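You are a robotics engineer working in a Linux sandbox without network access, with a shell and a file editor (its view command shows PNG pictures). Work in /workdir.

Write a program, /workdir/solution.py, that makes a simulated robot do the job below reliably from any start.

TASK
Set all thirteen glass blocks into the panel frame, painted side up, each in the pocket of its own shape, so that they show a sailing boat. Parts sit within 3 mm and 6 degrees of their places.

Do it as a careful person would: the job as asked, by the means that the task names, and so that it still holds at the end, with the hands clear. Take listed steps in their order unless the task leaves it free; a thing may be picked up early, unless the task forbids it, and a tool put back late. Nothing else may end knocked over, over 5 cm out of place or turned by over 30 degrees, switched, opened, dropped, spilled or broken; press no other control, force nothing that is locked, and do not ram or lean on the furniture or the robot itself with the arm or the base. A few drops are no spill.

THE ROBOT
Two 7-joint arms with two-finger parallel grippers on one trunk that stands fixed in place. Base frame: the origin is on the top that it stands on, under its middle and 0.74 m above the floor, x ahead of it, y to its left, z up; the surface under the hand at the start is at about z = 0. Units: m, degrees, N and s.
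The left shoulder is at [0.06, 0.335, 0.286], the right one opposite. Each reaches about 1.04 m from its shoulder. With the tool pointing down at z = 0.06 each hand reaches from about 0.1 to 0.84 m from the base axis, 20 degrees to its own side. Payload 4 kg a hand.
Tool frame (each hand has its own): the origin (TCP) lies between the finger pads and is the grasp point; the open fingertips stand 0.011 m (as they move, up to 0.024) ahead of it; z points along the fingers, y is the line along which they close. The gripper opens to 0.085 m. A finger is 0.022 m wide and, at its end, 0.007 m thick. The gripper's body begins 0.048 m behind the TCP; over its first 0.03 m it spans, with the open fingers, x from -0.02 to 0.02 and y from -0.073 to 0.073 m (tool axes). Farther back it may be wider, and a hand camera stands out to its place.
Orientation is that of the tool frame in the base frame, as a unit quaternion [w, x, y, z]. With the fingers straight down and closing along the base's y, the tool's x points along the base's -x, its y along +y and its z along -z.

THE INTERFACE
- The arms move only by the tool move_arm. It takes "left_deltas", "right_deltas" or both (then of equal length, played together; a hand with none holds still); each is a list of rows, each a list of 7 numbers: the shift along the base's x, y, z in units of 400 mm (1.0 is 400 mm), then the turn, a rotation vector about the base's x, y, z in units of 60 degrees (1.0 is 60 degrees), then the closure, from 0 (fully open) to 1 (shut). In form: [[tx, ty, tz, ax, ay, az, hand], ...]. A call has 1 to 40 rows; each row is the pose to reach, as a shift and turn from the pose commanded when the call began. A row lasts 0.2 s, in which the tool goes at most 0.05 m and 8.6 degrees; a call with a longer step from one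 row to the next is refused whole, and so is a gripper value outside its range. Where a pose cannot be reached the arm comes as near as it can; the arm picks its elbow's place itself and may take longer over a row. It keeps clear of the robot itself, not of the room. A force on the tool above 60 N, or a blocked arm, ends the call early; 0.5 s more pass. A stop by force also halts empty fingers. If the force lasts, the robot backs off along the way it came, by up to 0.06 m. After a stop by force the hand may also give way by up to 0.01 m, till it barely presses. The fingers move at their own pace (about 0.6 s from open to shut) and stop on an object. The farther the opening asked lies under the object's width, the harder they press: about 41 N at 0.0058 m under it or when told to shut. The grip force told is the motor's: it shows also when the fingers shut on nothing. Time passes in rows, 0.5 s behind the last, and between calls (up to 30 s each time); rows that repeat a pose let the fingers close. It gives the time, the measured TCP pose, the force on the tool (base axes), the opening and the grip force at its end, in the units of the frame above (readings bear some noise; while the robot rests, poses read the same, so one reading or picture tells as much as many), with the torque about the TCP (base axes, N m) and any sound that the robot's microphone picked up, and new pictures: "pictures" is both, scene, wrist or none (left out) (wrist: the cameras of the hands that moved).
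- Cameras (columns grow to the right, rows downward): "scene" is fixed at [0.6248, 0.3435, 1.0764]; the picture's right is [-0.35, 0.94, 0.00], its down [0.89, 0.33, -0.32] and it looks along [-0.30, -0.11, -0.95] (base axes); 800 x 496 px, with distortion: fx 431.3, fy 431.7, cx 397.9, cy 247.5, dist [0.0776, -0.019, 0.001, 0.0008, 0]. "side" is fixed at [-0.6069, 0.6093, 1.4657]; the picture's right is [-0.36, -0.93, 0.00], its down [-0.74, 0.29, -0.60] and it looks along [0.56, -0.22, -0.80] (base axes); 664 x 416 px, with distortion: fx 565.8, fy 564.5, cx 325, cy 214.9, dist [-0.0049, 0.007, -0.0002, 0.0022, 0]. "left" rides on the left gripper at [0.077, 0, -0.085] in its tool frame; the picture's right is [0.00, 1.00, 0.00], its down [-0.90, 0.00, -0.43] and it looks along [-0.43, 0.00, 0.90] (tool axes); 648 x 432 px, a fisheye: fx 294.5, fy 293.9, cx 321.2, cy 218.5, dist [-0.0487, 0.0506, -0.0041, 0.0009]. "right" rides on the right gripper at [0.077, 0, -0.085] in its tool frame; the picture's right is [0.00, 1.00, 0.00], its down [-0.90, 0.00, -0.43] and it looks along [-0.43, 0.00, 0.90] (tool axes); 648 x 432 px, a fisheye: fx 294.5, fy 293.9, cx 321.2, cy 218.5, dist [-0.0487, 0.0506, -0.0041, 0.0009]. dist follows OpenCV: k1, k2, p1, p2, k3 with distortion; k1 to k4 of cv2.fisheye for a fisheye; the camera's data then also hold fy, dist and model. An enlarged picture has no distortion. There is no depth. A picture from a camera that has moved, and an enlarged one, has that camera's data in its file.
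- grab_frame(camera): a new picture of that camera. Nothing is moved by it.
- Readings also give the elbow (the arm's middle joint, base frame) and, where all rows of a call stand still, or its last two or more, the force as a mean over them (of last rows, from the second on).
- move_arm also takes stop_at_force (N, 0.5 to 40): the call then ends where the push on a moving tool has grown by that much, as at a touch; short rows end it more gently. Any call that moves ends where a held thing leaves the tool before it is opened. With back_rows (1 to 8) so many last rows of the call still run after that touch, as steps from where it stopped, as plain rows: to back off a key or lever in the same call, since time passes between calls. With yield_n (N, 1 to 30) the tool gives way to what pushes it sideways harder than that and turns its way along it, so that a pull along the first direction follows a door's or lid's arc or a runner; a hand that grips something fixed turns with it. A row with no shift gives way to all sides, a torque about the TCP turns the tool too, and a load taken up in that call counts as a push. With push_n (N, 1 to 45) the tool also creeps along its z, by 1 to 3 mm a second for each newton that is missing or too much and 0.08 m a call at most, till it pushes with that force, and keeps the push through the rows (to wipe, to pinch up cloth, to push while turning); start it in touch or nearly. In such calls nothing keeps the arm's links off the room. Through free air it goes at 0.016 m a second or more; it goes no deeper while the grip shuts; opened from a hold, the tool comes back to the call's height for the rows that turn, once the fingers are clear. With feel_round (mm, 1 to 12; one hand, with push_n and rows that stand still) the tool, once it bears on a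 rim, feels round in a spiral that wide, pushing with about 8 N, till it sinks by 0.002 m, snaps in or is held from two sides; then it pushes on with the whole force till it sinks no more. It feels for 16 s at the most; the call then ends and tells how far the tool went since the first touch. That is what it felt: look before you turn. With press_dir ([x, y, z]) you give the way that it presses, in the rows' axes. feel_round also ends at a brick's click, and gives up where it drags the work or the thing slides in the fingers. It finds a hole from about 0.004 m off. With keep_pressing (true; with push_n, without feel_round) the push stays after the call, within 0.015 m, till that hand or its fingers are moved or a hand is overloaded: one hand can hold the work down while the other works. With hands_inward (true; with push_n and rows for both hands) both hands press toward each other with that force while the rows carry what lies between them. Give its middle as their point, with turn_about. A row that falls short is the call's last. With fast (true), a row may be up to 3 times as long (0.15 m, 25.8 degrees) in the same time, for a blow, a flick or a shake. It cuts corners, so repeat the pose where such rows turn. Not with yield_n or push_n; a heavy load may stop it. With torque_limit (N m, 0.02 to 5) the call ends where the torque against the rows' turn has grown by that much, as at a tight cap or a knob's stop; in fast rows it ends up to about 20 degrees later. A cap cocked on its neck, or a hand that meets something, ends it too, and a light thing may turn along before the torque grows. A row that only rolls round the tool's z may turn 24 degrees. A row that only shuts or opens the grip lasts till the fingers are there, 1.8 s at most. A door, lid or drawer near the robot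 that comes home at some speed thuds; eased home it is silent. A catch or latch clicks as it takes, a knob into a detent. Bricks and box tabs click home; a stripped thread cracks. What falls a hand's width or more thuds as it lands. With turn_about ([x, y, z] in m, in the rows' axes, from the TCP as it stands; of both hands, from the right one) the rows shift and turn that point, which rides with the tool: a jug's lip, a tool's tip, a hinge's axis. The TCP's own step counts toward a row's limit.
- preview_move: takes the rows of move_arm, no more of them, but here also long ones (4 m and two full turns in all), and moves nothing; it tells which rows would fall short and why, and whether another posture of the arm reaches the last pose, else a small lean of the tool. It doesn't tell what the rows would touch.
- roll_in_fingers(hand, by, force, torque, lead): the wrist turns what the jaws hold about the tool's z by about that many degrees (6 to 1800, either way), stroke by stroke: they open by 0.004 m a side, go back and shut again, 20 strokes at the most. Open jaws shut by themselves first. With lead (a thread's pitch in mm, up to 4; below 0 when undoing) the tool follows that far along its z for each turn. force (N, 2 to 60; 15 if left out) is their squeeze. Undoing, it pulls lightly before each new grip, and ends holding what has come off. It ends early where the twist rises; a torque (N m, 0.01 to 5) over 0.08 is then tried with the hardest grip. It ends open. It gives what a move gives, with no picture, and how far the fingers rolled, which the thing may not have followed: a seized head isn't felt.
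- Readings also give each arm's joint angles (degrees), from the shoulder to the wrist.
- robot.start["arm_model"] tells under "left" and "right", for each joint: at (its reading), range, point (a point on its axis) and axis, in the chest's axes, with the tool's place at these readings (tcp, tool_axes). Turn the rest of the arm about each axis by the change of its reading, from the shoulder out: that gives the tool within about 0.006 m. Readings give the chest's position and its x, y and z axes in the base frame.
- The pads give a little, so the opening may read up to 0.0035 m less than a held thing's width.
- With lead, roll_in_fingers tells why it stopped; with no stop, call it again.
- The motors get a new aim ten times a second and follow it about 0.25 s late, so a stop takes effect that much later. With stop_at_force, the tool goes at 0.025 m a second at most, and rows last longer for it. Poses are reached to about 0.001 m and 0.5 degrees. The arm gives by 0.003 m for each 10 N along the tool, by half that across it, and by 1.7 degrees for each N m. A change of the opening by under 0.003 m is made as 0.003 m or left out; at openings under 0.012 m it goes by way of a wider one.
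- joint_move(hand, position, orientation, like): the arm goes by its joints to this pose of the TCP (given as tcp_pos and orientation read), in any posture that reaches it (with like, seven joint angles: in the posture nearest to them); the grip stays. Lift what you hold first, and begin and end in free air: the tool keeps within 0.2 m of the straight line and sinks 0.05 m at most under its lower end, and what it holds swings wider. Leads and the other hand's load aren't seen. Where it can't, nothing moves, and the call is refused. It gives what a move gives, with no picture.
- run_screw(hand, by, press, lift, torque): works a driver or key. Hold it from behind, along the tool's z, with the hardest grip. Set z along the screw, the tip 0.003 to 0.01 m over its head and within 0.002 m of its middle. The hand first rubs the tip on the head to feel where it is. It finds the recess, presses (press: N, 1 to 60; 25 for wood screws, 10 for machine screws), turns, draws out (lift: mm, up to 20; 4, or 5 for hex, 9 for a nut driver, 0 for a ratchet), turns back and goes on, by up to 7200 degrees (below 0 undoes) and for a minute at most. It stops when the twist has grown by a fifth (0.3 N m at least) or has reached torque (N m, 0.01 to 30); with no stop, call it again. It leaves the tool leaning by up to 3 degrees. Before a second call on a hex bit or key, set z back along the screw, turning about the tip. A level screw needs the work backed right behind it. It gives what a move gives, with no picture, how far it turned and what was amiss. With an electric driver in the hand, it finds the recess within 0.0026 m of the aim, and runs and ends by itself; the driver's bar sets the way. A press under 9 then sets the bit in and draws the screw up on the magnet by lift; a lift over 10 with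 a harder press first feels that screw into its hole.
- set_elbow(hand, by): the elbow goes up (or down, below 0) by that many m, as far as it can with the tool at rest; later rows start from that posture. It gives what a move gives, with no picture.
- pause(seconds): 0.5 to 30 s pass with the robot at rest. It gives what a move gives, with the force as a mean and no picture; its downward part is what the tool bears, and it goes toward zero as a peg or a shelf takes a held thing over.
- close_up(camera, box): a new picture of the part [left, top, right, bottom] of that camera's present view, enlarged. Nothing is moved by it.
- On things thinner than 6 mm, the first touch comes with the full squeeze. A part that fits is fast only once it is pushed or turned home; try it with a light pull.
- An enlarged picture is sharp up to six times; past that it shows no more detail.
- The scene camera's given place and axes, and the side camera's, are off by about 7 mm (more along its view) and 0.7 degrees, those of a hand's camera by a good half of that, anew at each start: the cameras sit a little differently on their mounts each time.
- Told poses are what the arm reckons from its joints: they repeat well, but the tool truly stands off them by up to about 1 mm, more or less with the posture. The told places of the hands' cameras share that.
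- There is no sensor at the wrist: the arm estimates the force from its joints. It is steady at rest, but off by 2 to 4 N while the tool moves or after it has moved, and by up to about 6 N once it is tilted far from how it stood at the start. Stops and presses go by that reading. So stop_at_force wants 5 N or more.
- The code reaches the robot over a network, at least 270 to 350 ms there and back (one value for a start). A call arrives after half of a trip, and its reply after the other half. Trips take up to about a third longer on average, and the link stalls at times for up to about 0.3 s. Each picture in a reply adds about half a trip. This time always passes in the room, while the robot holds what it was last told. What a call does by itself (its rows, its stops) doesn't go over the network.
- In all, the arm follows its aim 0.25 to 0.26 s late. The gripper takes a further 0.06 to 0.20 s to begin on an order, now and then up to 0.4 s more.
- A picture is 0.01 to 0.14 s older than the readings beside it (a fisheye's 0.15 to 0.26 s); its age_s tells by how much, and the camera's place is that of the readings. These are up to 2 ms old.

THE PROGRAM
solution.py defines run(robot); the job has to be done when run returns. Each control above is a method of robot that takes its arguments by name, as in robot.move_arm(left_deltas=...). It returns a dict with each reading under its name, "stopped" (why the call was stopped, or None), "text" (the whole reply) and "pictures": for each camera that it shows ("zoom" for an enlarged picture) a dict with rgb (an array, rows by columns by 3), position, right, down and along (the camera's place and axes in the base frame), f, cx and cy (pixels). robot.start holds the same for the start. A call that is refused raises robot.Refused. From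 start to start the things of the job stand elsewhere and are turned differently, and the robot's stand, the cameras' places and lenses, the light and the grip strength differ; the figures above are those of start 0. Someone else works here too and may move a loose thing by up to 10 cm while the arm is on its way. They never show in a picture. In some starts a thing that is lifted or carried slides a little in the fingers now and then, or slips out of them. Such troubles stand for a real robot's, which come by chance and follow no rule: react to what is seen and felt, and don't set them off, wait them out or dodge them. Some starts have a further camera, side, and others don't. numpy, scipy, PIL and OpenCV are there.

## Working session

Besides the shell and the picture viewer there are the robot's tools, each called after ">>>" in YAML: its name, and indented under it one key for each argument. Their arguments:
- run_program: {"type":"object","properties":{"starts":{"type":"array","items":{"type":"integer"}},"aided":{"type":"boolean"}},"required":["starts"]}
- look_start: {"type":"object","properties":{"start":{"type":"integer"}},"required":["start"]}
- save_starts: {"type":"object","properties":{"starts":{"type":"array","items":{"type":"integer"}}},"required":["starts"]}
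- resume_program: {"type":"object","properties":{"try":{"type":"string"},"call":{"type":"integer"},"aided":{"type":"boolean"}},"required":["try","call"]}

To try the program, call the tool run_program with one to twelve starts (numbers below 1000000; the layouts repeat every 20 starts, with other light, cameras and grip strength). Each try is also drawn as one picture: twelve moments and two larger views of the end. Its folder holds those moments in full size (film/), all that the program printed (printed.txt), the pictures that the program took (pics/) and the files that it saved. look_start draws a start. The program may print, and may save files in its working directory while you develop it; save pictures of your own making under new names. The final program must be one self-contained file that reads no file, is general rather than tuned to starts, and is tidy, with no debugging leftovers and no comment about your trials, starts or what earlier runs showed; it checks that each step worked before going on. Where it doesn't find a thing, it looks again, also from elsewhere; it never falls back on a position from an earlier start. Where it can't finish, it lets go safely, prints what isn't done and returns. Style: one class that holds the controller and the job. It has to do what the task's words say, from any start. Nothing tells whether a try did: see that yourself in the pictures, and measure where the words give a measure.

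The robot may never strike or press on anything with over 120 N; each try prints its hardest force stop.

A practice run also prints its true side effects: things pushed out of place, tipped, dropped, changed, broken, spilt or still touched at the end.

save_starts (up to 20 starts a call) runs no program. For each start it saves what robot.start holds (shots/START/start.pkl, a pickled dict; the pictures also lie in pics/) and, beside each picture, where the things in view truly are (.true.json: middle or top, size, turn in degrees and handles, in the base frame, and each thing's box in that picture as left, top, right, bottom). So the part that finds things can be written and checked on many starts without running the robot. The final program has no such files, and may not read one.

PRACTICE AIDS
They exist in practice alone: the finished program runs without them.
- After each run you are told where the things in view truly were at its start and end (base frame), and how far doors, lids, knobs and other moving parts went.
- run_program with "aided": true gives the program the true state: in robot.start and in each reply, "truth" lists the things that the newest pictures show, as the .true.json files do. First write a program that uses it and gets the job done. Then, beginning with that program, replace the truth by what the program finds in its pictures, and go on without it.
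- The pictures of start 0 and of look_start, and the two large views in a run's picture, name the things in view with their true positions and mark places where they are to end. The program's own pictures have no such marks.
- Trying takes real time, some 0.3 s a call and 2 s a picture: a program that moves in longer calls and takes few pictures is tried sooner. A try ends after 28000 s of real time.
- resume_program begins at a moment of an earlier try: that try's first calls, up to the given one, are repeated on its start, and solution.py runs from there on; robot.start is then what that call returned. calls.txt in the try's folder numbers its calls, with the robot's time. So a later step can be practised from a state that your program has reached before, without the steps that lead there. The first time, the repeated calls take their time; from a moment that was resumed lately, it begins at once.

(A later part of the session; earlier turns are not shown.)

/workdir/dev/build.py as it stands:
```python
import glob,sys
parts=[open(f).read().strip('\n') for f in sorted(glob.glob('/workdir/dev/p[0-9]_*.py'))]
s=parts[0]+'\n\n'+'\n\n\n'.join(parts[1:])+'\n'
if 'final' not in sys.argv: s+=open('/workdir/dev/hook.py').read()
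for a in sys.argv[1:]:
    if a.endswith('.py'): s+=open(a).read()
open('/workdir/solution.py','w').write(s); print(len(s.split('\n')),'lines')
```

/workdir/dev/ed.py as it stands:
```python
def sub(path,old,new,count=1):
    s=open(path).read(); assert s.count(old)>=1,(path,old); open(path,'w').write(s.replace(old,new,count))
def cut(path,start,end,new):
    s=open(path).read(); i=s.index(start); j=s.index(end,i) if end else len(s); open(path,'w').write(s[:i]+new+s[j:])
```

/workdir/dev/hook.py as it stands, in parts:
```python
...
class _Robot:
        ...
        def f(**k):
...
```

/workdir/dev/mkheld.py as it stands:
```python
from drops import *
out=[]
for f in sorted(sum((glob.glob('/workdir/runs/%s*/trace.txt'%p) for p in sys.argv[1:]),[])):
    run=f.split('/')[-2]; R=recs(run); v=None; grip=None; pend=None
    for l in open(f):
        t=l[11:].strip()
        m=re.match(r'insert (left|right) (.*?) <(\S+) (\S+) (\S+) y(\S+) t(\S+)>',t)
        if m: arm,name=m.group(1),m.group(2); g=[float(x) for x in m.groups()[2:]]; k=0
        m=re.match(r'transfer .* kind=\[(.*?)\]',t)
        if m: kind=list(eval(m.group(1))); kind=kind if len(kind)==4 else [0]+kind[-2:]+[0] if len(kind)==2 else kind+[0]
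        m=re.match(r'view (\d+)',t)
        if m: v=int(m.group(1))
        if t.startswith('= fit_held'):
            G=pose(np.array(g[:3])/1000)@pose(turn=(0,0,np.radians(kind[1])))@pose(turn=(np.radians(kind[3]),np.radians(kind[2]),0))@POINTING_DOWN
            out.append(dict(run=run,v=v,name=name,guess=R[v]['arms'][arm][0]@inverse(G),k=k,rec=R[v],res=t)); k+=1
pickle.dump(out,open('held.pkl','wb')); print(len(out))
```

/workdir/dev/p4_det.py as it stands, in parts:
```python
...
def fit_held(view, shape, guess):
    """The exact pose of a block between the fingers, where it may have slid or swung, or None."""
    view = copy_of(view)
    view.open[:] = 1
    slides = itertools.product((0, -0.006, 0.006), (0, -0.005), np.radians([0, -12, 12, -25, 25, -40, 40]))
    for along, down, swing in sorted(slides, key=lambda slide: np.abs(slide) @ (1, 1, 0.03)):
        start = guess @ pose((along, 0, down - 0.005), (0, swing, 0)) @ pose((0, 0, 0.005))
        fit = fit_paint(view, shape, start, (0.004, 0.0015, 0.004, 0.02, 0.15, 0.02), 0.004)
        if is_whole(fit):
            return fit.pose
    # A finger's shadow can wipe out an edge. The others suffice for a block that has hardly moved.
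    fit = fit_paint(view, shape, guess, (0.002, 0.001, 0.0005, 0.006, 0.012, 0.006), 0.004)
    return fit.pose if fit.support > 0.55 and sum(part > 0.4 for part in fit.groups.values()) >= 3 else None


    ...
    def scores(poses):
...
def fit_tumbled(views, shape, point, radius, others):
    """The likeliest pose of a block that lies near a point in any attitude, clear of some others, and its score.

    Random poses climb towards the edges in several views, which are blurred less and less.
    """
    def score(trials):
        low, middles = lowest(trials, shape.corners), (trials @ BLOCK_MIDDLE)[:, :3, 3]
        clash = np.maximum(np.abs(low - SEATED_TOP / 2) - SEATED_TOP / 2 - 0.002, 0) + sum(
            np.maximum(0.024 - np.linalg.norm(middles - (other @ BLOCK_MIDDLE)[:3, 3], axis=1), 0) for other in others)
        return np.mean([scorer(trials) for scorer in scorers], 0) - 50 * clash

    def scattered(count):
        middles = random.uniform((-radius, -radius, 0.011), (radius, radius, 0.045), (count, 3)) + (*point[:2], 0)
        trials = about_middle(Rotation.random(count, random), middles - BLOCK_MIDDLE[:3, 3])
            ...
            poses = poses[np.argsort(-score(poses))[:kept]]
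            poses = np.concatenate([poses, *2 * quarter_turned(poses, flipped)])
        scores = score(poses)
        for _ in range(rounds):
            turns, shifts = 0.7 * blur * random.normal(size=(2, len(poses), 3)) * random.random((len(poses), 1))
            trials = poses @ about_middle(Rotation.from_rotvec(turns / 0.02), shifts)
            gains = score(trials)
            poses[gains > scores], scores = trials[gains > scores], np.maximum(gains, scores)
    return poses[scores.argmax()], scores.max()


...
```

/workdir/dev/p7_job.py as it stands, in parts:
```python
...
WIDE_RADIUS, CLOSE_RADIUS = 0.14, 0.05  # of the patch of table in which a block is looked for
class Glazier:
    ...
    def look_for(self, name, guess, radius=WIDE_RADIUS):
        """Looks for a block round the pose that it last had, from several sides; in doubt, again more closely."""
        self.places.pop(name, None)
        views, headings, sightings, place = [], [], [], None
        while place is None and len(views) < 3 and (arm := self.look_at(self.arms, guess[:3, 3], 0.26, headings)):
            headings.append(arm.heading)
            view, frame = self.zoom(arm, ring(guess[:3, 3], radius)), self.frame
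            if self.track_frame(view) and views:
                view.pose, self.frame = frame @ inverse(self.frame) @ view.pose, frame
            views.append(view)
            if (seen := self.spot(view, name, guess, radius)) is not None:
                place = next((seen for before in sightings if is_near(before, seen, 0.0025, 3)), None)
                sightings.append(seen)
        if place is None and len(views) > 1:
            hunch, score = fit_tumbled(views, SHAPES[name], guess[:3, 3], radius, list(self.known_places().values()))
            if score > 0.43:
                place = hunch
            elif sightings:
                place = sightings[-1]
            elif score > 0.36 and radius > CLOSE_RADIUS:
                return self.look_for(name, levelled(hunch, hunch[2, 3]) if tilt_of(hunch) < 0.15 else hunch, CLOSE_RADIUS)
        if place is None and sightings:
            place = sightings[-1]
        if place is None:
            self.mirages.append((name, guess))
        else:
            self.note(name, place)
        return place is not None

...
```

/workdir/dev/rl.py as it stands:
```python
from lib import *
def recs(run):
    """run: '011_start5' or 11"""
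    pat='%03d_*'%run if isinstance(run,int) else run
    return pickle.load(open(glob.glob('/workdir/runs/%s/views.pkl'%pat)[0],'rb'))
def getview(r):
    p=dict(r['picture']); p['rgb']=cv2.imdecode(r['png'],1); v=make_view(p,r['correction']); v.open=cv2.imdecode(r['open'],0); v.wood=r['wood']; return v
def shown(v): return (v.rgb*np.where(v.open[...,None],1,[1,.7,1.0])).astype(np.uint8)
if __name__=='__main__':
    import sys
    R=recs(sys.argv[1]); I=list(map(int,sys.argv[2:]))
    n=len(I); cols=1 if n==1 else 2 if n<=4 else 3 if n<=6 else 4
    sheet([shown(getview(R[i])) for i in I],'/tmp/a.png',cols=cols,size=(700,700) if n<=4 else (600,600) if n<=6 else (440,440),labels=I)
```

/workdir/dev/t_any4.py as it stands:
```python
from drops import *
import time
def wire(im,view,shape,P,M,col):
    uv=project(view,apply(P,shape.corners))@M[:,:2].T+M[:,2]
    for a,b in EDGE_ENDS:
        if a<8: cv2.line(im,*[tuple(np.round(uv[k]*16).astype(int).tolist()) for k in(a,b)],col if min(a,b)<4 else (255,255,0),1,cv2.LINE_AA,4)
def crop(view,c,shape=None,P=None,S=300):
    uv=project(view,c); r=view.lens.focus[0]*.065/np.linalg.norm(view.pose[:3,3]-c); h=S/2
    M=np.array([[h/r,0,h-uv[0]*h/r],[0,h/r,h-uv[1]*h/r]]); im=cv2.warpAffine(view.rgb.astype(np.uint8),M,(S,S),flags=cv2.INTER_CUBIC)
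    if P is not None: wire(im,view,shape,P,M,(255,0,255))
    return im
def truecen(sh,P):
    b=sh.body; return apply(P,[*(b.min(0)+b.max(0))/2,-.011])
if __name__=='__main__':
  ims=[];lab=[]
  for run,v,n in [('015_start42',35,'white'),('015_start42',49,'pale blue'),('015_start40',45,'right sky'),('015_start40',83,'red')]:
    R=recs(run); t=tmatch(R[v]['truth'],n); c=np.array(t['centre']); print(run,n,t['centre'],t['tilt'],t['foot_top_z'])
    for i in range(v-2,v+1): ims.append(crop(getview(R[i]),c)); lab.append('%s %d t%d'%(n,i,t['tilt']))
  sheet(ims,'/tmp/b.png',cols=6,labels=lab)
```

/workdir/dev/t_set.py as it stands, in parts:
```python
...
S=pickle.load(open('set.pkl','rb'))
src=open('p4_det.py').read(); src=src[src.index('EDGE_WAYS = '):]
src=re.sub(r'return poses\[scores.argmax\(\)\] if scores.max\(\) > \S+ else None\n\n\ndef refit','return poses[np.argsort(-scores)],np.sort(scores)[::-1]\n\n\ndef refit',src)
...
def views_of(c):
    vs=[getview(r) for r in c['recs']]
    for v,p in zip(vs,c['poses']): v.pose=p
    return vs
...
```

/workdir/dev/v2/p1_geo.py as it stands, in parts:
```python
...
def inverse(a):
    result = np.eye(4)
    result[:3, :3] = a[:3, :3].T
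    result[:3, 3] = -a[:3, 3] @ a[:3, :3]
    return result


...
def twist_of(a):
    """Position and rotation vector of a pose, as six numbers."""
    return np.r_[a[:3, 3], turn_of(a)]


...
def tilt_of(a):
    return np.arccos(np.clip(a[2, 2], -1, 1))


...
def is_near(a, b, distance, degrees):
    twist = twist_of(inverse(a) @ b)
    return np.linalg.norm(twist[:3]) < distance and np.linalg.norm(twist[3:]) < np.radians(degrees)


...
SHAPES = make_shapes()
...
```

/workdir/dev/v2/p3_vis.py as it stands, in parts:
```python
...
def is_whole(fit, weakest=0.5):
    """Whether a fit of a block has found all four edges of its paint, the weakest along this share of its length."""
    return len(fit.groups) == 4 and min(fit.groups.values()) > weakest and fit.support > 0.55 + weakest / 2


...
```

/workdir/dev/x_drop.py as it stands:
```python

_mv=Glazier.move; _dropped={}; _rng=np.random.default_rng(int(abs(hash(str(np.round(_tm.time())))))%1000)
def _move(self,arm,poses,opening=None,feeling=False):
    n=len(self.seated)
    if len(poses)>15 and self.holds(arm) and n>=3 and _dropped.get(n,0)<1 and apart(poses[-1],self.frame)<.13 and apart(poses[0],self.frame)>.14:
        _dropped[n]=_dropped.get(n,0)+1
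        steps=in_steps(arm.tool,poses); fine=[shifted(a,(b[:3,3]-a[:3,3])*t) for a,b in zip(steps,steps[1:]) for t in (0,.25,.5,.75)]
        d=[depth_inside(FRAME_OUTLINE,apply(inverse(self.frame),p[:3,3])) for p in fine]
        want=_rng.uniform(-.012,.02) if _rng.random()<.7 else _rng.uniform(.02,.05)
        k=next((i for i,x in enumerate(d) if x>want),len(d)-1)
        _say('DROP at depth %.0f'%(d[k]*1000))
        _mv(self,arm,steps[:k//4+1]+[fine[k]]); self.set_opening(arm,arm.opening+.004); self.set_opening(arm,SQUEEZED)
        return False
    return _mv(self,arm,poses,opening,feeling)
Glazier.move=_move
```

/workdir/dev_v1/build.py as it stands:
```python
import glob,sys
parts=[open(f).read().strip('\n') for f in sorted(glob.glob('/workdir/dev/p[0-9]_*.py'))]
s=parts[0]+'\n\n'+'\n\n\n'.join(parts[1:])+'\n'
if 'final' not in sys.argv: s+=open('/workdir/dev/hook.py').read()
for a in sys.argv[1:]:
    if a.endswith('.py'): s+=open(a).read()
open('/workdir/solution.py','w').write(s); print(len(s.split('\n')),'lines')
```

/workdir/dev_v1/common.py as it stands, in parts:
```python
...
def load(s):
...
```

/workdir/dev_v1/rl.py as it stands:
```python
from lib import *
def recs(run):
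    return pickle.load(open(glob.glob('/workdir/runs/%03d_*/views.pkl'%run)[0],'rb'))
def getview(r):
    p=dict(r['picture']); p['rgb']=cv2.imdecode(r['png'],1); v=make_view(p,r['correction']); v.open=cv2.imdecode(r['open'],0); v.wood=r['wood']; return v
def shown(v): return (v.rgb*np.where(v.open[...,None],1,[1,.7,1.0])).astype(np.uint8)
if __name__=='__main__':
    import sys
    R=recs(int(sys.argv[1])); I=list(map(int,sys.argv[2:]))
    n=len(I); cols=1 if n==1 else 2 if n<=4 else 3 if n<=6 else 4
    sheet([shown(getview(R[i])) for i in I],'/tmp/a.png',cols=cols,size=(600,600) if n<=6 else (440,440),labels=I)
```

```bash
cd /workdir/dev; sed -i "s/kind=kind if len(kind)==4 else .*/kind=kind if len(kind)==4 else [0]+kind/" mkheld.py; python3 mkheld.py 011 012 013 015 016; cat > t_h4.py <<'E'
from drops import *
H=pickle.load(open('held.pkl','rb'))
def d(a,b): t=twist_of(inverse(a)@b); return np.r_[t[:3]*1000,np.degrees(t[3:])].round(1)
fp=fit_paint; last=[]
def fit_paint(*a): r=fp(*a); last.append(r); return r
n=0; none=0; weak=0
for i,h in enumerate(H):
    v=getview(h['rec']); sh=SHAPES[h['name']]; last.clear()
    P=fit_held(v,sh,h['guess']); f=last[-1]
    if P is None: none+=1; continue
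    e=d(h['guess'],P); weak+=len(last)>42
    if np.linalg.norm(e[:3])>3.2 or np.abs(e[3:]).max()>3.5:
        n+=1; print(i,h['run'],h['v'],h['name'],h['k'],len(last),'| %.2f %.2f'%(f.support,min(f.groups.values())),e)
print(n,len(H),'none',none,'weak',weak)
E
OMP_NUM_THREADS=1 python3 t_h4.py | tail -60
```

```text
406Traceback (most recent call last):
  File "/workdir/dev/t_h4.py", line 9, in <module>
    P=fit_held(v,sh,h['guess']); f=last[-1]
                                   ~~~~^^^^
IndexError: list index out of range
```

```bash
cd /workdir/dev; sed -i 's/^n=0; none=0/import lib; lib.fit_paint=fit_paint\nn=0; none=0/' t_h4.py; OMP_NUM_THREADS=1 python3 t_h4.py | tail -60
```

```text
12 011_start11 51 green 0 1 | 0.93 0.85 [ 3.4 -0.8  0.2  0.1 -0.7 -0.1]
16 011_start2 22 left sky 0 1 | 0.96 0.76 [-1.1  0.7 -4.3 -0.1  2.2  0.3]
42 011_start5 17 teal 0 1 | 0.85 0.56 [-1.  -0.7 -5.5 -0.2 -2.4 -0.1]
139 012_start29 40 yellow 0 1 | 0.97 0.91 [ 0.2 -0.2 -4.9 -0.1  0.3 -0. ]
145 012_start30 17 blue 0 1 | 0.84 0.76 [-0.6  0.7 -4.4 -0.3 -0.8 -0.1]
203 013_start35 40 cream 0 1 | 0.99 0.96 [-1.4 -0.2 -2.9 -0.5 -4.6  0.2]
205 013_start35 46 aqua 0 1 | 1.00 1.00 [ 0.2  0.3 -4.6  0.1  1.4 -0.1]
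232 013_start37 48 red 0 1 | 0.96 0.91 [-0.6 -0.3 -4.  -0.2  0.4 -0.2]
276 015_start40 78 aqua 0 1 | 0.87 0.58 [-1.4  0.  -3.3 -0.   1.7 -0. ]
356 016_start44 22 left sky 0 1 | 1.00 1.00 [-0.8  0.9 -4.6  0.1  3.2  0.1]
390 016_start46 21 left sky 0 1 | 0.94 0.89 [-0.3  0.2 -3.2  0.2  2.3  0.2]
391 016_start46 24 left sky 1 2 | 0.99 0.96 [-0.1  0.4 -3.4 -0.1  2.3  0. ]
393 016_start46 30 white 1 1 | 0.91 0.52 [-5.8 -0.9 -7.7  0.8  4.4 -0.9]
13 406 none 2 weak 25
```

```bash
cd /workdir/dev; export OMP_NUM_THREADS=1; python3 - <<'E'
from ed import *
sub('p4_det.py','''        if is_whole(fit):
            return fit.pose
''','''        # Glare on the paint can pass for an edge, so a long slide has to show clearly.
        if is_whole(fit, 0.5 if is_near(fit.pose, guess, 0.0065, 6) else 0.7):
            return fit.pose
''')
sub('t_set.py',"src=re.sub(r'return poses\\[scores.argmax\\(\\)\\] if scores.max\\(\\) > \\S+ else None\\n\\n\\ndef refit'","src=re.sub(r'return poses\\[scores.argmax\\(\\)\\], scores.max\\(\\)\\n\\n\\ndef refit'")
E
python3 t_h4.py | tail -2
cat > t_set3.py <<'E'
import sys
I=eval(sys.argv[1]); sys.argv=sys.argv[:1]
from t_set import *
def conf(V,sh,P):
    F=[fit_paint(v,sh,P,(.002,.002,.0015,.05,.05,.05),.003) for v in V]
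    return ' '.join('%.2f/%.2f%s'%(f.support,min(f.groups.values(),default=0),'*' if is_whole(f) else '') for f in F)
R=recs('016_start46')
for v in (32,36,40): S.append(dict(name='white',truth=dict(centre=[.383,.001,.023],tilt=8),recs=R[v:v+3],poses=[getview(r).pose for r in R[v:v+3]],others={},guess=np.array([.377,.001,.029])))
for i in I:
    c=S[i]; n=c['name']; sh=SHAPES[n]; t=c['truth']; cen=np.array(t['centre']); V=views_of(c); O=list(c['others'].values())
    if t['tilt']>60: continue
    P,s=fit_tumbled(V,sh,c['guess'],.14,O); e=lambda p:np.linalg.norm(truecen(sh,p)-cen)*1000
    print(i,n,'t%d'%t['tilt'],'| %.2f (%.1f) t%.0f'%(s[0],e(P[0]),np.degrees(tilt_of(P[0]))),conf(V,sh,P[0]),flush=True)
E
(python3 t_set3.py "range(0,55,2)" > /tmp/a.txt 2>&1 &
python3 t_set3.py "range(1,55,2)" > /tmp/b.txt 2>&1 ; wait); cat /tmp/a.txt /tmp/b.txt
```

```text
391 016_start46 24 left sky 1 2 | 0.99 0.96 [-0.1  0.4 -3.4 -0.1  2.3  0. ]
12 406 none 2 weak 26
8 white t21 | 0.44 (0.9) t17 1.00/1.00* 1.00/1.00* 1.00/1.00*
10 right sky t0 | 0.40 (1.6) t5 1.00/1.00* 1.00/1.00* 1.00/1.00*
18 right sky t13 | 0.44 (1.7) t14 1.00/1.00* 1.00/1.00* 1.00/1.00*
22 green t10 | 0.46 (2.6) t10 1.00/1.00* 1.00/1.00* 1.00/1.00*
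32 left sky t0 | 0.57 (0.7) t2 1.00/1.00* 1.00/1.00* 1.00/1.00*
34 orange t0 | 0.46 (1.0) t3 1.00/1.00* 1.00/1.00* 1.00/1.00*
44 left sky t0 | 0.42 (1.3) t1 1.00/1.00* 1.00/1.00* 1.00/1.00*
46 right sky t27 | 0.50 (0.2) t26 1.00/1.00* 1.00/1.00* 1.00/1.00*
52 white t8 | 0.40 (6.1) t16 0.89/0.48 1.00/1.00* 1.00/1.00*
54 white t8 | 0.48 (5.4) t8 1.00/1.00* 1.00/1.00* 1.00/1.00*
7 green t40 | 0.56 (1.7) t41 1.00/1.00* 0.99/0.97* 1.00/1.00*
19 pale blue t0 | 0.40 (1.9) t4 1.00/1.00* 1.00/1.00* 1.00/1.00*
21 aqua t0 | 0.42 (1.8) t1 1.00/1.00* 1.00/1.00* 1.00/1.00*
31 white t40 | 0.53 (2.2) t41 0.99/0.97* 0.96/0.93* 1.00/1.00*
33 white t20 | 0.44 (0.2) t19 1.00/1.00* 1.00/1.00* 1.00/1.00*
37 pale blue t0 | 0.47 (1.8) t2 1.00/1.00* 1.00/1.00* 1.00/1.00*
45 white t0 | 0.48 (0.7) t2 1.00/1.00* 1.00/1.00* 1.00/1.00*
47 pale blue t15 | 0.47 (1.2) t16 1.00/1.00* 1.00/1.00* 1.00/1.00*
49 yellow t0 | 0.47 (2.1) t1 0.99/0.96* 1.00/1.00* 1.00/1.00*
51 green t0 | 0.45 (1.3) t3 1.00/1.00* 1.00/1.00* 1.00/1.00*
53 white t8 | 0.43 (5.2) t10 1.00/1.00* 1.00/1.00* 0.99/0.96*
```

```bash
cd /workdir/dev; export OMP_NUM_THREADS=1; python3 - <<'E'
from ed import *
sub('p4_det.py','''    return poses[scores.argmax()], scores.max()
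''','''    best, whole = poses[scores.argmax()], 0
    for view in views:
        fit = fit_paint(view, shape, best, (0.002, 0.002, 0.0015, 0.05, 0.05, 0.05), 0.003)
        if best[2, 2] > 0.5 and is_whole(fit, 0.7):
            best, whole = fit.pose, whole + 1
    return best, 1.0 if whole > 1 else scores.max()
''')
sub('p4_det.py','''    Random poses climb towards the edges in several views, which are blurred less and less.
''','''    Random poses climb towards the edges in several views, which are blurred less and less.
    The score is 1 where the paint then shows whole in two views.
''')
cut('p7_job.py','            if score > 0.43:','        if place is None and sightings:','''            if score > 0.43:
                place = hunch
            elif score > 0.36 and radius > CLOSE_RADIUS and not sightings:
                return self.look_for(name, hunch, CLOSE_RADIUS)
''')
E
cat > t_set3.py <<'E'
from t_any4 import *
S=pickle.load(open('set.pkl','rb')); I=eval(sys.argv[1])
R=recs('016_start46')
for v in (32,36,40): S.append(dict(name='white',truth=dict(centre=[.383,.001,.023],tilt=8),recs=R[v:v+3],poses=[getview(r).pose for r in R[v:v+3]],others={},guess=np.array([.377,.001,.029])))
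for i in I:
    c=S[i]; n=c['name']; sh=SHAPES[n]; t=c['truth']; cen=np.array(t['centre']); V=[getview(r) for r in c['recs']]; O=list(c['others'].values())
    for v,p in zip(V,c['poses']): v.pose=p
    P,s=fit_tumbled(V,sh,c['guess'],.14,O); e=lambda p:np.linalg.norm(truecen(sh,p)-cen)*1000
    print(i,n,'t%d'%t['tilt'],'| %.2f (%.1f) t%.0f'%(s,e(P),np.degrees(tilt_of(P))),P[:3,3],flush=True)
E
(python3 t_set3.py "[8,10,22,44,52]" > /tmp/a.txt 2>&1 &
python3 t_set3.py "[19,47,49,53,54]" > /tmp/b.txt 2>&1 ; wait); cat /tmp/a.txt /tmp/b.txt; sed -n '/def look_for/,/def verify/p' p7_job.py
```

```text
8 white t21 | 1.00 (1.5) t22 [0.381 0.02  0.029]
10 right sky t0 | 1.00 (1.7) t2 [0.373 0.086 0.035]
22 green t10 | 1.00 (1.8) t11 [ 0.288 -0.098  0.034]
44 left sky t0 | 1.00 (1.7) t1 [0.444 0.332 0.028]
52 white t8 | 1.00 (4.8) t11 [0.38  0.001 0.033]
19 pale blue t0 | 1.00 (1.9) t2 [0.399 0.05  0.037]
47 pale blue t15 | 1.00 (0.5) t17 [0.356 0.171 0.043]
49 yellow t0 | 1.00 (2.1) t1 [0.421 0.327 0.049]
53 white t8 | 1.00 (5.0) t11 [0.38  0.001 0.034]
54 white t8 | 1.00 (5.1) t10 [0.38  0.001 0.034]
    def look_for(self, name, guess, radius=WIDE_RADIUS):
        """Looks for a block round the pose that it last had, from several sides; in doubt, again more closely."""
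        self.places.pop(name, None)
        views, headings, sightings, place = [], [], [], None
        while place is None and len(views) < 3 and (arm := self.look_at(self.arms, guess[:3, 3], 0.26, headings)):
            headings.append(arm.heading)
            view, frame = self.zoom(arm, ring(guess[:3, 3], radius)), self.frame
            if self.track_frame(view) and views:
                view.pose, self.frame = frame @ inverse(self.frame) @ view.pose, frame
            views.append(view)
            if (seen := self.spot(view, name, guess, radius)) is not None:
                place = next((seen for before in sightings if is_near(before, seen, 0.0025, 3)), None)
                sightings.append(seen)
        if place is None and len(views) > 1:
            hunch, score = fit_tumbled(views, SHAPES[name], guess[:3, 3], radius, list(self.known_places().values()))
            if score > 0.43:
                place = hunch
            elif score > 0.36 and radius > CLOSE_RADIUS and not sightings:
                return self.look_for(name, hunch, CLOSE_RADIUS)
        if place is None and sightings:
            place = sightings[-1]
        if place is None:
            self.mirages.append((name, guess))
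        else:
            self.note(name, place)
        return place is not None

    def verify(self, arm, name, guess, margin):
```

```bash
cd /workdir/dev; python3 build.py x_drop.py; cat story.py
```

```text
1858 lines
import sys,glob,re
f=glob.glob('/workdir/runs/%s/trace.txt'%sys.argv[1])[0]; lo=int(sys.argv[2]) if len(sys.argv)>2 else 0; hi=int(sys.argv[3]) if len(sys.argv)>3 else 9999
from drops import *
R=recs(sys.argv[1]); v=0; name=None; out=[]
for l in open(f):
    l=l.rstrip(); t=l[11:].strip()
    try: n=int(l[:4])
    except: continue
    m=re.match(r'view (\d+)',t)
    if m: v=int(m.group(1))
    if not lo<=n<=hi: continue
    m=re.match(r'transfer (.*) plan\((\w+) kind=(.*?) gcost.*gap=(\S+) cost=(\S+).*goal=<(\S+) (\S+) (\S+) y\S+ t(\S+)>',t)
    if m: name=m.group(1); print('\n%d T %s %s%s g%s c%s'%(n,name,m.group(2)[0],m.group(3).replace('.0','').replace(' ',''),m.group(4)[2:],m.group(5)),'' if abs(float(m.group(8))-29)<.8 and float(m.group(9))<1 else 'RELAY t'+m.group(9),end=' '); continue
    if t.startswith('DROP'): print('DROP',end=' ')
    elif 'left the tool' in t: print('SLIP',end=' ')
    elif 'STOP' in t: print('STOP(%s)'%t.split('STOP')[1][:28],end=' ')
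    elif 'feel_round' in t: print('FEEL',end=' ')
    elif t.startswith('look_for'): name=re.match(r'look_for (.*?) <',t).group(1); print('look(%s)'%name,end=' ')
    elif t.startswith(('search ','check_panel')): print('\n',t,end=' ')
    elif re.match(r'= (fit_tumbled|refit_tumbled|fit_held|take|lower|insert|is_free|in_reach|travel|stand_back|look_for|find_frame|search|relay_plan).*-> (None|False)',t): print('!'+t.split()[1]+('@%d'%v if 'fit' in t.split()[1] else ''),end=' ')
    elif t.startswith('= fit_tumbled'): print('tumbled@%d'%v,end=' ')
    elif t.startswith('note '+str(name)):
        m=re.search(r'<(\S+) (\S+) (\S+) y(\S+) t(\S+)>',t); tr=tmatch(R[v]['truth'],name) if R[v]['truth'] else None
        z,ti=float(m.group(3)),float(m.group(5))
        if 'SEATED' in t: print('SEATED',end=' ')
        elif abs(z-22)<2 and ti<3: print('flat',end=' ')
        else: print('z%.0f/t%.0f'%(z,ti),end=' ')
        if tr and (abs(tr['tilt']-ti)>3.5 or ti<3 and abs(tr['foot_top_z'][1]*1000-z)>2.5): print('[TRUE t%d top%.0f]'%(tr['tilt'],tr['foot_top_z'][1]*1000),end=' ')
print()
```

>>> run_program:
  starts: [47,50,51,48]
  aided: true

```text
start 47: the program ran to its end; ended at 1214 s after 465 calls; force stops 0; side effects: none; picture: runs/017_start47/film.png
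truly, at the start (base frame, m): panel frame middle [0.31, 0.07, 0.008], turned -90.0 degrees; blue glass block middle [0.369, -0.194, 0.011], turned 118.0 degrees; teal glass block middle [0.512, 0.314, 0.011], turned -142.0 degrees; blue glass block middle [0.135, -0.219, 0.011], turned 17.0 degrees; teal glass block middle [0.192, 0.403, 0.011], turned 69.0 degrees; red glass block middle [0.487, 0.117, 0.011], turned 46.0 degrees; green glass block middle [0.236, -0.132, 0.011], turned 173.0 degrees; blue glass block middle [0.279, 0.348, 0.011], turned 39.0 degrees; white glass block middle [0.547, -0.1, 0.011], turned 74.0 degrees; orange glass block middle [0.176, 0.231, 0.011], turned -156.0 degrees; blue glass block middle [0.04, -0.141, 0.011], turned 13.0 degrees; blue glass block middle [0.473, -0.037, 0.011], turned 71.0 degrees; cream glass block middle [0.306, 0.259, 0.011], turned 149.0 degrees; yellow glass block middle [0.107, 0.04, 0.011], turned 6.0 degrees
truly, at the end (base frame, m): panel frame middle [0.31, 0.07, 0.008], turned -90.0 degrees; blue glass block middle [0.232, 0.138, 0.018], turned -90.0 degrees; teal glass block middle [0.232, 0.073, 0.018], turned -89.0 degrees; blue glass block middle [0.233, 0.002, 0.018], turned -90.0 degrees; teal glass block middle [0.276, 0.146, 0.018], turned -89.0 degrees; red glass block middle [0.276, 0.073, 0.018], turned -90.0 degrees; green glass block middle [0.276, -0.001, 0.018], turned -90.0 degrees; blue glass block middle [0.329, 0.146, 0.018], turned -90.0 degrees; white glass block middle [0.328, 0.1, 0.018], turned -90.0 degrees; orange glass block middle [0.329, 0.039, 0.018], turned -90.0 degrees; blue glass block middle [0.328, -0.005, 0.018], turned -90.0 degrees; blue glass block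 middle [0.383, 0.136, 0.018], turned -90.0 degrees; cream glass block middle [0.383, 0.086, 0.018], turned -90.0 degrees; yellow glass block middle [0.383, 0.013, 0.018], turned -90.0 degrees
The left sky block slipped out of the fingers.
The white block slipped out of the fingers.
The orange block slipped out of the fingers.
The right sky block slipped out of the fingers.
The pale blue block slipped out of the fingers.
The cream block slipped out of the fingers.
The yellow block slipped out of the fingers.
The yellow block slipped out of the fingers.
The aqua block slipped out of the fingers.
The red block slipped out of the fingers.
The green block slipped out of the fingers.
All thirteen blocks sit in their pockets.
calls 465 views 115 robot time 1214 real 1221 cpu 231

start 50: the program ran to its end; ended at 1200 s after 472 calls; force stops 0; side effects: none; picture: runs/017_start50/film.png
truly, at the start (base frame, m): panel frame middle [0.426, 0.277, 0.008], turned -129.0 degrees; blue glass block middle [0.414, -0.015, 0.011], turned -113.0 degrees; teal glass block middle [0.402, 0.48, 0.011], turned 44.0 degrees; blue glass block middle [0.315, 0.111, 0.011], turned -120.0 degrees; teal glass block middle [0.648, 0.213, 0.011], turned 4.0 degrees; red glass block middle [0.506, 0.066, 0.011], turned -150.0 degrees; green glass block middle [0.186, 0.04, 0.011], turned -39.0 degrees; blue glass block middle [0.252, 0.35, 0.011], turned 47.0 degrees; white glass block middle [0.267, -0.002, 0.011], turned -98.0 degrees; orange glass block middle [0.521, 0.601, 0.011], turned -147.0 degrees; blue glass block middle [0.115, 0.237, 0.011], turned -61.0 degrees; blue glass block middle [0.248, 0.2, 0.011], turned -136.0 degrees; cream glass block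 middle [0.495, 0.468, 0.011], turned -113.0 degrees; yellow glass block middle [0.741, 0.296, 0.011], turned -147.0 degrees
truly, at the end (base frame, m): panel frame middle [0.426, 0.277, 0.008], turned -129.0 degrees; blue glass block middle [0.408, 0.38, 0.018], turned -129.0 degrees; teal glass block middle [0.367, 0.328, 0.018], turned -128.0 degrees; blue glass block middle [0.323, 0.273, 0.018], turned -129.0 degrees; teal glass block middle [0.447, 0.357, 0.018], turned -129.0 degrees; red glass block middle [0.401, 0.3, 0.018], turned -128.0 degrees; green glass block middle [0.355, 0.242, 0.018], turned -129.0 degrees; blue glass block middle [0.487, 0.323, 0.018], turned -129.0 degrees; white glass block middle [0.459, 0.288, 0.018], turned -129.0 degrees; orange glass block middle [0.421, 0.241, 0.018], turned -129.0 degrees; blue glass block middle [0.394, 0.206, 0.018], turned -129.0 degrees; blue glass block middle [0.524, 0.283, 0.018], turned -128.0 degrees; cream glass block middle [0.493, 0.244, 0.018], turned -129.0 degrees; yellow glass block middle [0.448, 0.187, 0.018], turned -129.0 degrees
The left sky block slipped out of the fingers.
The white block slipped out of the fingers.
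The orange block slipped out of the fingers.
The right sky block slipped out of the fingers.
The pale blue block slipped out of the fingers.
The cream block slipped out of the fingers.
The yellow block slipped out of the fingers.
The aqua block slipped out of the fingers.
The red block slipped out of the fingers.
The green block slipped out of the fingers.
The green block slipped out of the fingers.
All thirteen blocks sit in their pockets.
calls 472 views 106 robot time 1200 real 1140 cpu 188

start 51: the program ran to its end; ended at 1472 s after 588 calls; force stops 0; side effects: none; picture: runs/017_start51/film.png
truly, at the start (base frame, m): panel frame middle [0.31, -0.03, 0.008], turned -90.0 degrees; blue glass block middle [0.523, -0.365, 0.011], turned 146.0 degrees; teal glass block middle [0.453, 0.231, 0.011], turned 134.0 degrees; blue glass block middle [0.343, -0.22, 0.011], turned -56.0 degrees; teal glass block middle [0.575, 0.102, 0.011], turned -121.0 degrees; red glass block middle [0.316, 0.412, 0.011], turned 141.0 degrees; green glass block middle [0.132, -0.068, 0.011], turned 41.0 degrees; blue glass block middle [0.047, 0.236, 0.011], turned -106.0 degrees; white glass block middle [0.421, -0.216, 0.011], turned 67.0 degrees; orange glass block middle [0.129, 0.061, 0.011], turned -18.0 degrees; blue glass block middle [0.027, -0.244, 0.011], turned 3.0 degrees; blue glass block middle [0.522, 0.003, 0.011], turned -45.0 degrees; cream glass block middle [0.244, 0.243, 0.011], turned -10.0 degrees; yellow glass block middle [0.297, 0.152, 0.011], turned 42.0 degrees
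truly, at the end (base frame, m): panel frame middle [0.31, -0.03, 0.008], turned -90.0 degrees; blue glass block middle [0.231, 0.039, 0.018], turned -90.0 degrees; teal glass block middle [0.233, -0.028, 0.018], turned -90.0 degrees; blue glass block middle [0.232, -0.098, 0.018], turned -90.0 degrees; teal glass block middle [0.276, 0.045, 0.018], turned -90.0 degrees; red glass block middle [0.277, -0.027, 0.018], turned -90.0 degrees; green glass block middle [0.276, -0.102, 0.018], turned -90.0 degrees; blue glass block middle [0.329, 0.045, 0.018], turned -90.0 degrees; white glass block middle [0.328, -0.001, 0.018], turned -90.0 degrees; orange glass block middle [0.328, -0.061, 0.018], turned -90.0 degrees; blue glass block middle [0.328, -0.105, 0.018], turned -90.0 degrees; blue glass block middle [0.502, 0.175, 0.032], turned -147.0 degrees; cream glass block middle [0.383, -0.014, 0.018], turned -90.0 degrees; yellow glass block middle [0.383, -0.087, 0.018], turned -90.0 degrees
The left sky block slipped out of the fingers.
The white block slipped out of the fingers.
The orange block slipped out of the fingers.
The orange block slipped out of the fingers.
The right sky block slipped out of the fingers.
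The pale blue block slipped out of the fingers.
The yellow block slipped out of the fingers.
The aqua block slipped out of the fingers.
The red block slipped out of the fingers.
The green block slipped out of the fingers.
Not done: these blocks are not in their pockets: pale blue.
calls 588 views 127 robot time 1472 real 1398 cpu 245

start 48: the program ran to its end; ended at 1213 s after 471 calls; force stops 0; side effects: none; picture: runs/017_start48/film.png
truly, at the start (base frame, m): panel frame middle [0.323, -0.126, 0.008], turned -91.0 degrees; blue glass block middle [0.59, -0.084, 0.011], turned 72.0 degrees; teal glass block middle [0.171, 0.098, 0.011], turned -49.0 degrees; blue glass block middle [0.249, -0.302, 0.011], turned -81.0 degrees; teal glass block middle [0.17, -0.048, 0.011], turned -109.0 degrees; red glass block middle [0.396, 0.081, 0.011], turned 152.0 degrees; green glass block middle [0.118, -0.219, 0.011], turned 139.0 degrees; blue glass block middle [0.529, -0.205, 0.011], turned -115.0 degrees; white glass block middle [0.484, -0.323, 0.011], turned 113.0 degrees; orange glass block middle [0.323, 0.184, 0.011], turned -159.0 degrees; blue glass block middle [0.251, -0.393, 0.011], turned 74.0 degrees; blue glass block middle [0.34, -0.33, 0.011], turned -4.0 degrees; cream glass block middle [0.222, 0.226, 0.011], turned 25.0 degrees; yellow glass block middle [0.461, 0.193, 0.011], turned 20.0 degrees
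truly, at the end (base frame, m): panel frame middle [0.323, -0.126, 0.008], turned -91.0 degrees; blue glass block middle [0.246, -0.057, 0.018], turned -91.0 degrees; teal glass block middle [0.245, -0.122, 0.018], turned -91.0 degrees; blue glass block middle [0.244, -0.193, 0.018], turned -91.0 degrees; teal glass block middle [0.29, -0.051, 0.018], turned -91.0 degrees; red glass block middle [0.289, -0.123, 0.018], turned -91.0 degrees; green glass block middle [0.288, -0.197, 0.018], turned -92.0 degrees; blue glass block middle [0.342, -0.051, 0.018], turned -91.0 degrees; white glass block middle [0.341, -0.097, 0.018], turned -91.0 degrees; orange glass block middle [0.34, -0.158, 0.018], turned -91.0 degrees; blue glass block middle [0.339, -0.202, 0.018], turned -90.0 degrees; blue glass block middle [0.396, -0.061, 0.018], turned -91.0 degrees; cream glass block middle [0.397, -0.112, 0.018], turned -91.0 degrees; yellow glass block middle [0.394, -0.184, 0.018], turned 89.0 degrees
The left sky block slipped out of the fingers.
The white block slipped out of the fingers.
The orange block slipped out of the fingers.
The right sky block slipped out of the fingers.
The pale blue block slipped out of the fingers.
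The cream block slipped out of the fingers.
The yellow block slipped out of the fingers.
The aqua block slipped out of the fingers.
The red block slipped out of the fingers.
The green block slipped out of the fingers.
All thirteen blocks sit in their pockets.
calls 471 views 106 robot time 1213 real 1134 cpu 174
```

```bash
cd /workdir/dev; for s in 51 47 50 48; do echo == $s; python3 story.py 017_start$s | cut -c1-230 | grep -vE "^[0-9]+ T .* flat SEATED $" ; done
```

```text
== 51

61 T left sky r[0,0,32,0] g013 c5.51  flat DROP look(left sky) tumbled@22 z37/t1 
86 T left sky l[0,0,0,0] g036 c0.36  z38/t1 SEATED 
99 T white l[0,180,0,0] g050 c0.48  flat DROP look(white) tumbled@29 z29/t25 
117 T white r[0,0,0,0] g033 c0.75  z29/t25 SEATED 
135 T orange r[0,0,16,0] g028 c1.23  flat DROP look(orange) tumbled@36 z30/t39 !relay_plan !relay_plan !relay_plan !relay_plan 
153 T orange r[1,180,30,0] g018 c6.73 RELAY t0.0 z30/t39 SLIP look(orange) tumbled@40 z28/t23 
169 T orange r[0,0,-16,0] g027 c1.77  z28/t23 SEATED 
182 T right sky l[3,0,-20,-10] g017 c9.71 RELAY t0.0 flat flat 
198 T right sky l[0,180,0,0] g044 c0.35  flat DROP look(right sky) tumbled@49 look(right sky) tumbled@52 z19/t90 !relay_plan !relay_plan !relay_plan !relay_plan 
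222 T right sky l[0,180,-10,0] g024 c5.26 RELAY t40.0 z19/t90 STOP( stopped in row 4 (left hand) flat 
250 T pale blue l[0,180,0,0] g053 c0.33  flat DROP look(pale blue) tumbled@61 z-1/t178 !relay_plan !relay_plan !relay_plan !relay_plan !relay_plan !relay_plan !relay_plan 
267 T pale blue r[0,180,40,0] g036 c9.71 RELAY t90.0 z-1/t178 z29/t90 !relay_plan !relay_plan !relay_plan !relay_plan !relay_plan 
281 T pale blue l[1,0,0,0] g077 c7.41 RELAY t90.0 z29/t90 STOP( stopped in row 4 (left hand) z29/t90 !relay_plan !relay_plan !relay_plan !relay_plan !relay_plan 
295 T pale blue l[1,0,0,0] g078 c7.23 RELAY t90.0 z29/t90 z29/t90 !relay_plan !relay_plan !relay_plan !relay_plan !relay_plan 
306 T pale blue l[1,0,0,0] g077 c7.23 RELAY t90.0 z29/t90 z29/t90 !relay_plan !relay_plan !relay_plan !relay_plan !relay_plan 
317 T pale blue l[1,0,0,0] g077 c7.23 RELAY t90.0 z29/t90 STOP( stopped in row 4 (left hand) z29/t90 !relay_plan !relay_plan !relay_plan !relay_plan !relay_plan 
328 T pale blue l[1,0,0,0] g078 c7.23 RELAY t90.0 z29/t90 z29/t90 !relay_plan !relay_plan !relay_plan !relay_plan !relay_plan 
339 T pale blue l[1,0,0,0] g078 c7.23 RELAY t90.0 z29/t90 z29/t90 !relay_plan !relay_plan !relay_plan !relay_plan !relay_plan 
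350 T pale blue l[1,0,0,0] g078 c7.23 RELAY t90.0 z29/t90 z29/t90 !relay_plan !relay_plan !relay_plan !relay_plan !relay_plan 
361 T pale blue l[1,0,0,0] g077 c7.23 RELAY t90.0 z29/t90 z29/t90 
388 T yellow r[0,180,0,0] g053 c0.36  flat DROP look(yellow) flat 
416 T aqua l[0,0,0,0] g037 c0.42  flat DROP look(aqua) tumbled@92 z28/t30 
436 T aqua r[0,180,0,0] g027 c0.90  z28/t30 SEATED 
453 T red l[0,0,-16,0] g028 c2.23  flat DROP look(red) tumbled@99 z-1/t177 !relay_plan !relay_plan !relay_plan !relay_plan !relay_plan !relay_plan !relay_plan 
473 T red l[0,0,40,0] g039 c9.54 RELAY t90.0 z-1/t177 !refit_tumbled@101 look(red) tumbled@104 z16/t90 !relay_plan !relay_plan 
497 T red r[0,180,30,0] g029 c5.43 RELAY t40.0 z16/t90 look(red) tumbled@109 z18/t89 !relay_plan !relay_plan !relay_plan 
520 T red r[0,180,0,0] g021 c4.68 RELAY t40.0 z18/t89 flat 
546 T green l[0,180,-16,0] g027 c2.33  flat DROP look(green) tumbled@118 z51/t2 
566 T green l[0,180,0,0] g061 c0.36  z51/t2 SEATED 
 check_panel 
== 47

61 T left sky r[0,180,0,0] g029 c0.76  flat DROP SLIP look(left sky) tumbled@22 z27/t48 
82 T left sky r[0,0,0,0] g035 c0.56  z27/t48 SEATED 
96 T white r[0,180,0,0] g050 c0.51  flat DROP SLIP look(white) tumbled@29 z31/t38 
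114 T white r[0,180,32,0] g017 c4.68  z31/t38 SEATED 
130 T orange r[0,0,0,0] g043 c0.49  !stand_back !travel 
130 T orange r[0,0,-8,0] g049 c1.03  flat !take flat 
142 T orange r[0,0,8,0] g049 c0.54  flat DROP look(orange) tumbled@38 z27/t24 
159 T orange r[0,0,16,0] g049 c0.79  z27/t24 SEATED 
172 T right sky l[0,180,0,0] g035 c0.52  flat DROP look(right sky) tumbled@45 z35/t1 
192 T right sky r[0,0,0,0] g044 c0.23  z37/t1 SEATED 
208 T pale blue r[0,180,0,0] g053 c0.60  flat DROP look(pale blue) tumbled@52 z37/t1 
225 T pale blue r[0,0,0,0] g060 c0.28  z37/t1 SEATED 
238 T cream r[0,0,0,0] g053 c0.52  flat DROP look(cream) tumbled@59 look(cream) tumbled@62 !look_for !look_for 
 search cream 
264 T cream r[0,180,0,0] g053 c0.62  look(cream) tumbled@68 z50/t2 
272 T cream r[0,0,8,0] g060 c0.74  z51/t1 !insert z51/t1 
285 T cream r[0,0,0,0] g060 c0.91  z51/t1 SEATED 
298 T yellow r[0,0,24,0] g033 c1.81  flat DROP look(yellow) tumbled@78 z36/t24 
316 T yellow r[0,0,0,0] g027 c0.74  z36/t24 SLIP look(yellow) tumbled@82 z49/t0 
331 T yellow r[0,180,0,0] g055 c0.47  z51/t0 SEATED 
345 T aqua l[0,0,40,0] g031 c4.81 RELAY t0.0 flat flat 
360 T aqua r[0,0,0,0] g040 c0.43  flat DROP look(aqua) tumbled@91 SEATED 
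380 T red r[0,180,0,0] g054 c0.57  flat DROP look(red) tumbled@95 z52/t1 
397 T red r[0,0,0,0] g061 c0.34  z51/t1 SEATED 
410 T green l[0,180,0,0] g052 c0.59  flat DROP look(green) tumbled@102 z30/t22 
431 T green l[0,0,0,0] g051 c0.34  z30/t22 SEATED 
 check_panel look(navy) SEATED look(yellow) SEATED 
== 50

61 T left sky l[0,0,32,0] g028 c2.78  flat DROP look(left sky) tumbled@22 z27/t43 
87 T left sky r[0,0,48,0] g033 c2.80  z27/t43 SEATED 
100 T white l[0,180,0,0] g041 c0.43  flat DROP look(white) tumbled@29 z38/t2 
121 T white l[0,0,0,0] g041 c0.09  z37/t2 SEATED 
134 T orange l[0,0,0,0] g044 c0.16  flat DROP look(orange) tumbled@36 z33/t14 
151 T orange l[3,0,0,0] g034 c5.16 RELAY t0.0 z33/t14 flat 
175 T right sky r[0,180,-16,0] g032 c1.90  flat DROP look(right sky) tumbled@45 z-1/t179 !relay_plan !relay_plan !relay_plan !relay_plan !relay_plan !relay_plan !relay_plan !relay_plan 
196 T right sky l[0,180,-30,0] g031 c10.18 RELAY t90.0 z-1/t179 z19/t90 
210 T right sky l[0,180,56,0] g041 c3.32  z19/t90 SEATED 
226 T pale blue r[0,0,16,0] g055 c1.37  flat DROP look(pale blue) tumbled@54 z37/t2 
246 T pale blue l[0,180,0,0] g026 c1.02  z37/t2 SEATED 
262 T cream l[0,180,0,0] g053 c0.28  flat DROP look(cream) tumbled@61 z-0/t177 !relay_plan !relay_plan !relay_plan !relay_plan !relay_plan !relay_plan !relay_plan !relay_plan !relay_plan 
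279 T cream l[0,0,0,0] g048 c11.33 RELAY t180.0 z-0/t177 z0/t180 !relay_plan !relay_plan !relay_plan !relay_plan !relay_plan !relay_plan !relay_plan !relay_plan 
290 T cream l[0,0,40,0] g015 c12.07 RELAY t90.0 z0/t180 z15/t90 !relay_plan !relay_plan !relay_plan 
303 T cream l[0,0,10,0] g042 c4.51 RELAY t40.0 z15/t90 flat 
331 T yellow l[0,180,0,0] g052 c0.42  flat DROP look(yellow) tumbled@74 z41/t17 
349 T yellow l[0,0,0,0] g036 c0.46  z41/t17 SEATED 
362 T aqua l[0,180,0,0] g052 c0.60  flat DROP look(aqua) flat 
391 T red l[0,0,0,0] g034 c0.38  flat DROP look(red) tumbled@87 z52/t1 
408 T red l[0,180,0,0] g034 c0.30  z51/t1 SEATED 
421 T green r[0,0,0,0] g049 c0.54  flat DROP look(green) tumbled@94 z33/t9 
441 T green r[3,0,0,-10] g041 c7.23 RELAY t0.0 z33/t9 SLIP look(green) tumbled@98 SEATED 
 check_panel look(navy) SEATED 
== 48

65 T left sky r[0,180,0,0] g050 c0.28  flat DROP look(left sky) tumbled@22 z37/t2 
86 T left sky r[0,0,0,0] g053 c0.08  z37/t2 SEATED 
99 T white r[0,0,0,0] g040 c0.44  flat DROP look(white) flat 
130 T orange r[0,0,0,0] g031 c0.62  flat DROP look(orange) tumbled@35 z-0/t178 !relay_plan !relay_plan !relay_plan !relay_plan !relay_plan !relay_plan !relay_plan !relay_plan 
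151 T orange r[0,180,40,0] g017 c11.08 RELAY t90.0 z-0/t178 z18/t90 
163 T orange r[0,0,56,0] g020 c4.91  z18/t90 SEATED 
179 T right sky l[0,0,8,0] g041 c0.95  flat DROP look(right sky) tumbled@44 z36/t2 
202 T right sky l[0,180,0,0] g057 c0.09  z36/t2 SEATED 
215 T pale blue l[0,180,8,0] g046 c0.90  flat DROP look(pale blue) tumbled@51 z28/t1 
232 T pale blue r[4,0,10,0] g052 c6.01 RELAY t0.0 z29/t1 !take z29/t0 
245 T pale blue r[4,0,20,0] g049 c6.22 RELAY t0.0 z29/t0 flat 
269 T cream r[0,0,0,0] g051 c0.54  flat DROP look(cream) tumbled@62 z51/t2 
288 T cream r[0,180,0,0] g052 c0.27  z51/t2 SEATED 
301 T yellow r[0,180,0,0] g042 c0.49  flat DROP look(yellow) tumbled@69 z26/t26 !relay_plan 
319 T yellow r[0,180,16,0] g008 c7.00  z26/t26 !insert z26/t26 
333 T yellow r[0,180,24,0] g016 c3.41  z26/t26 SEATED 
348 T aqua l[0,180,0,0] g031 c0.60  flat DROP look(aqua) tumbled@79 z51/t1 
366 T aqua l[0,0,0,0] g045 c0.23  z51/t1 SEATED 
379 T red l[0,0,0,0] g054 c0.54  flat DROP look(red) tumbled@86 z18/t87 !relay_plan !relay_plan 
398 T red l[0,180,0,0] g021 c4.78 RELAY t40.0 z18/t87 flat 
426 T green l[0,180,-16,0] g025 c2.48  flat DROP look(green) tumbled@95 z36/t1 
446 T green l[0,180,0,0] g065 c1.04  z37/t1 SEATED 
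 check_panel look(navy) SEATED 
```

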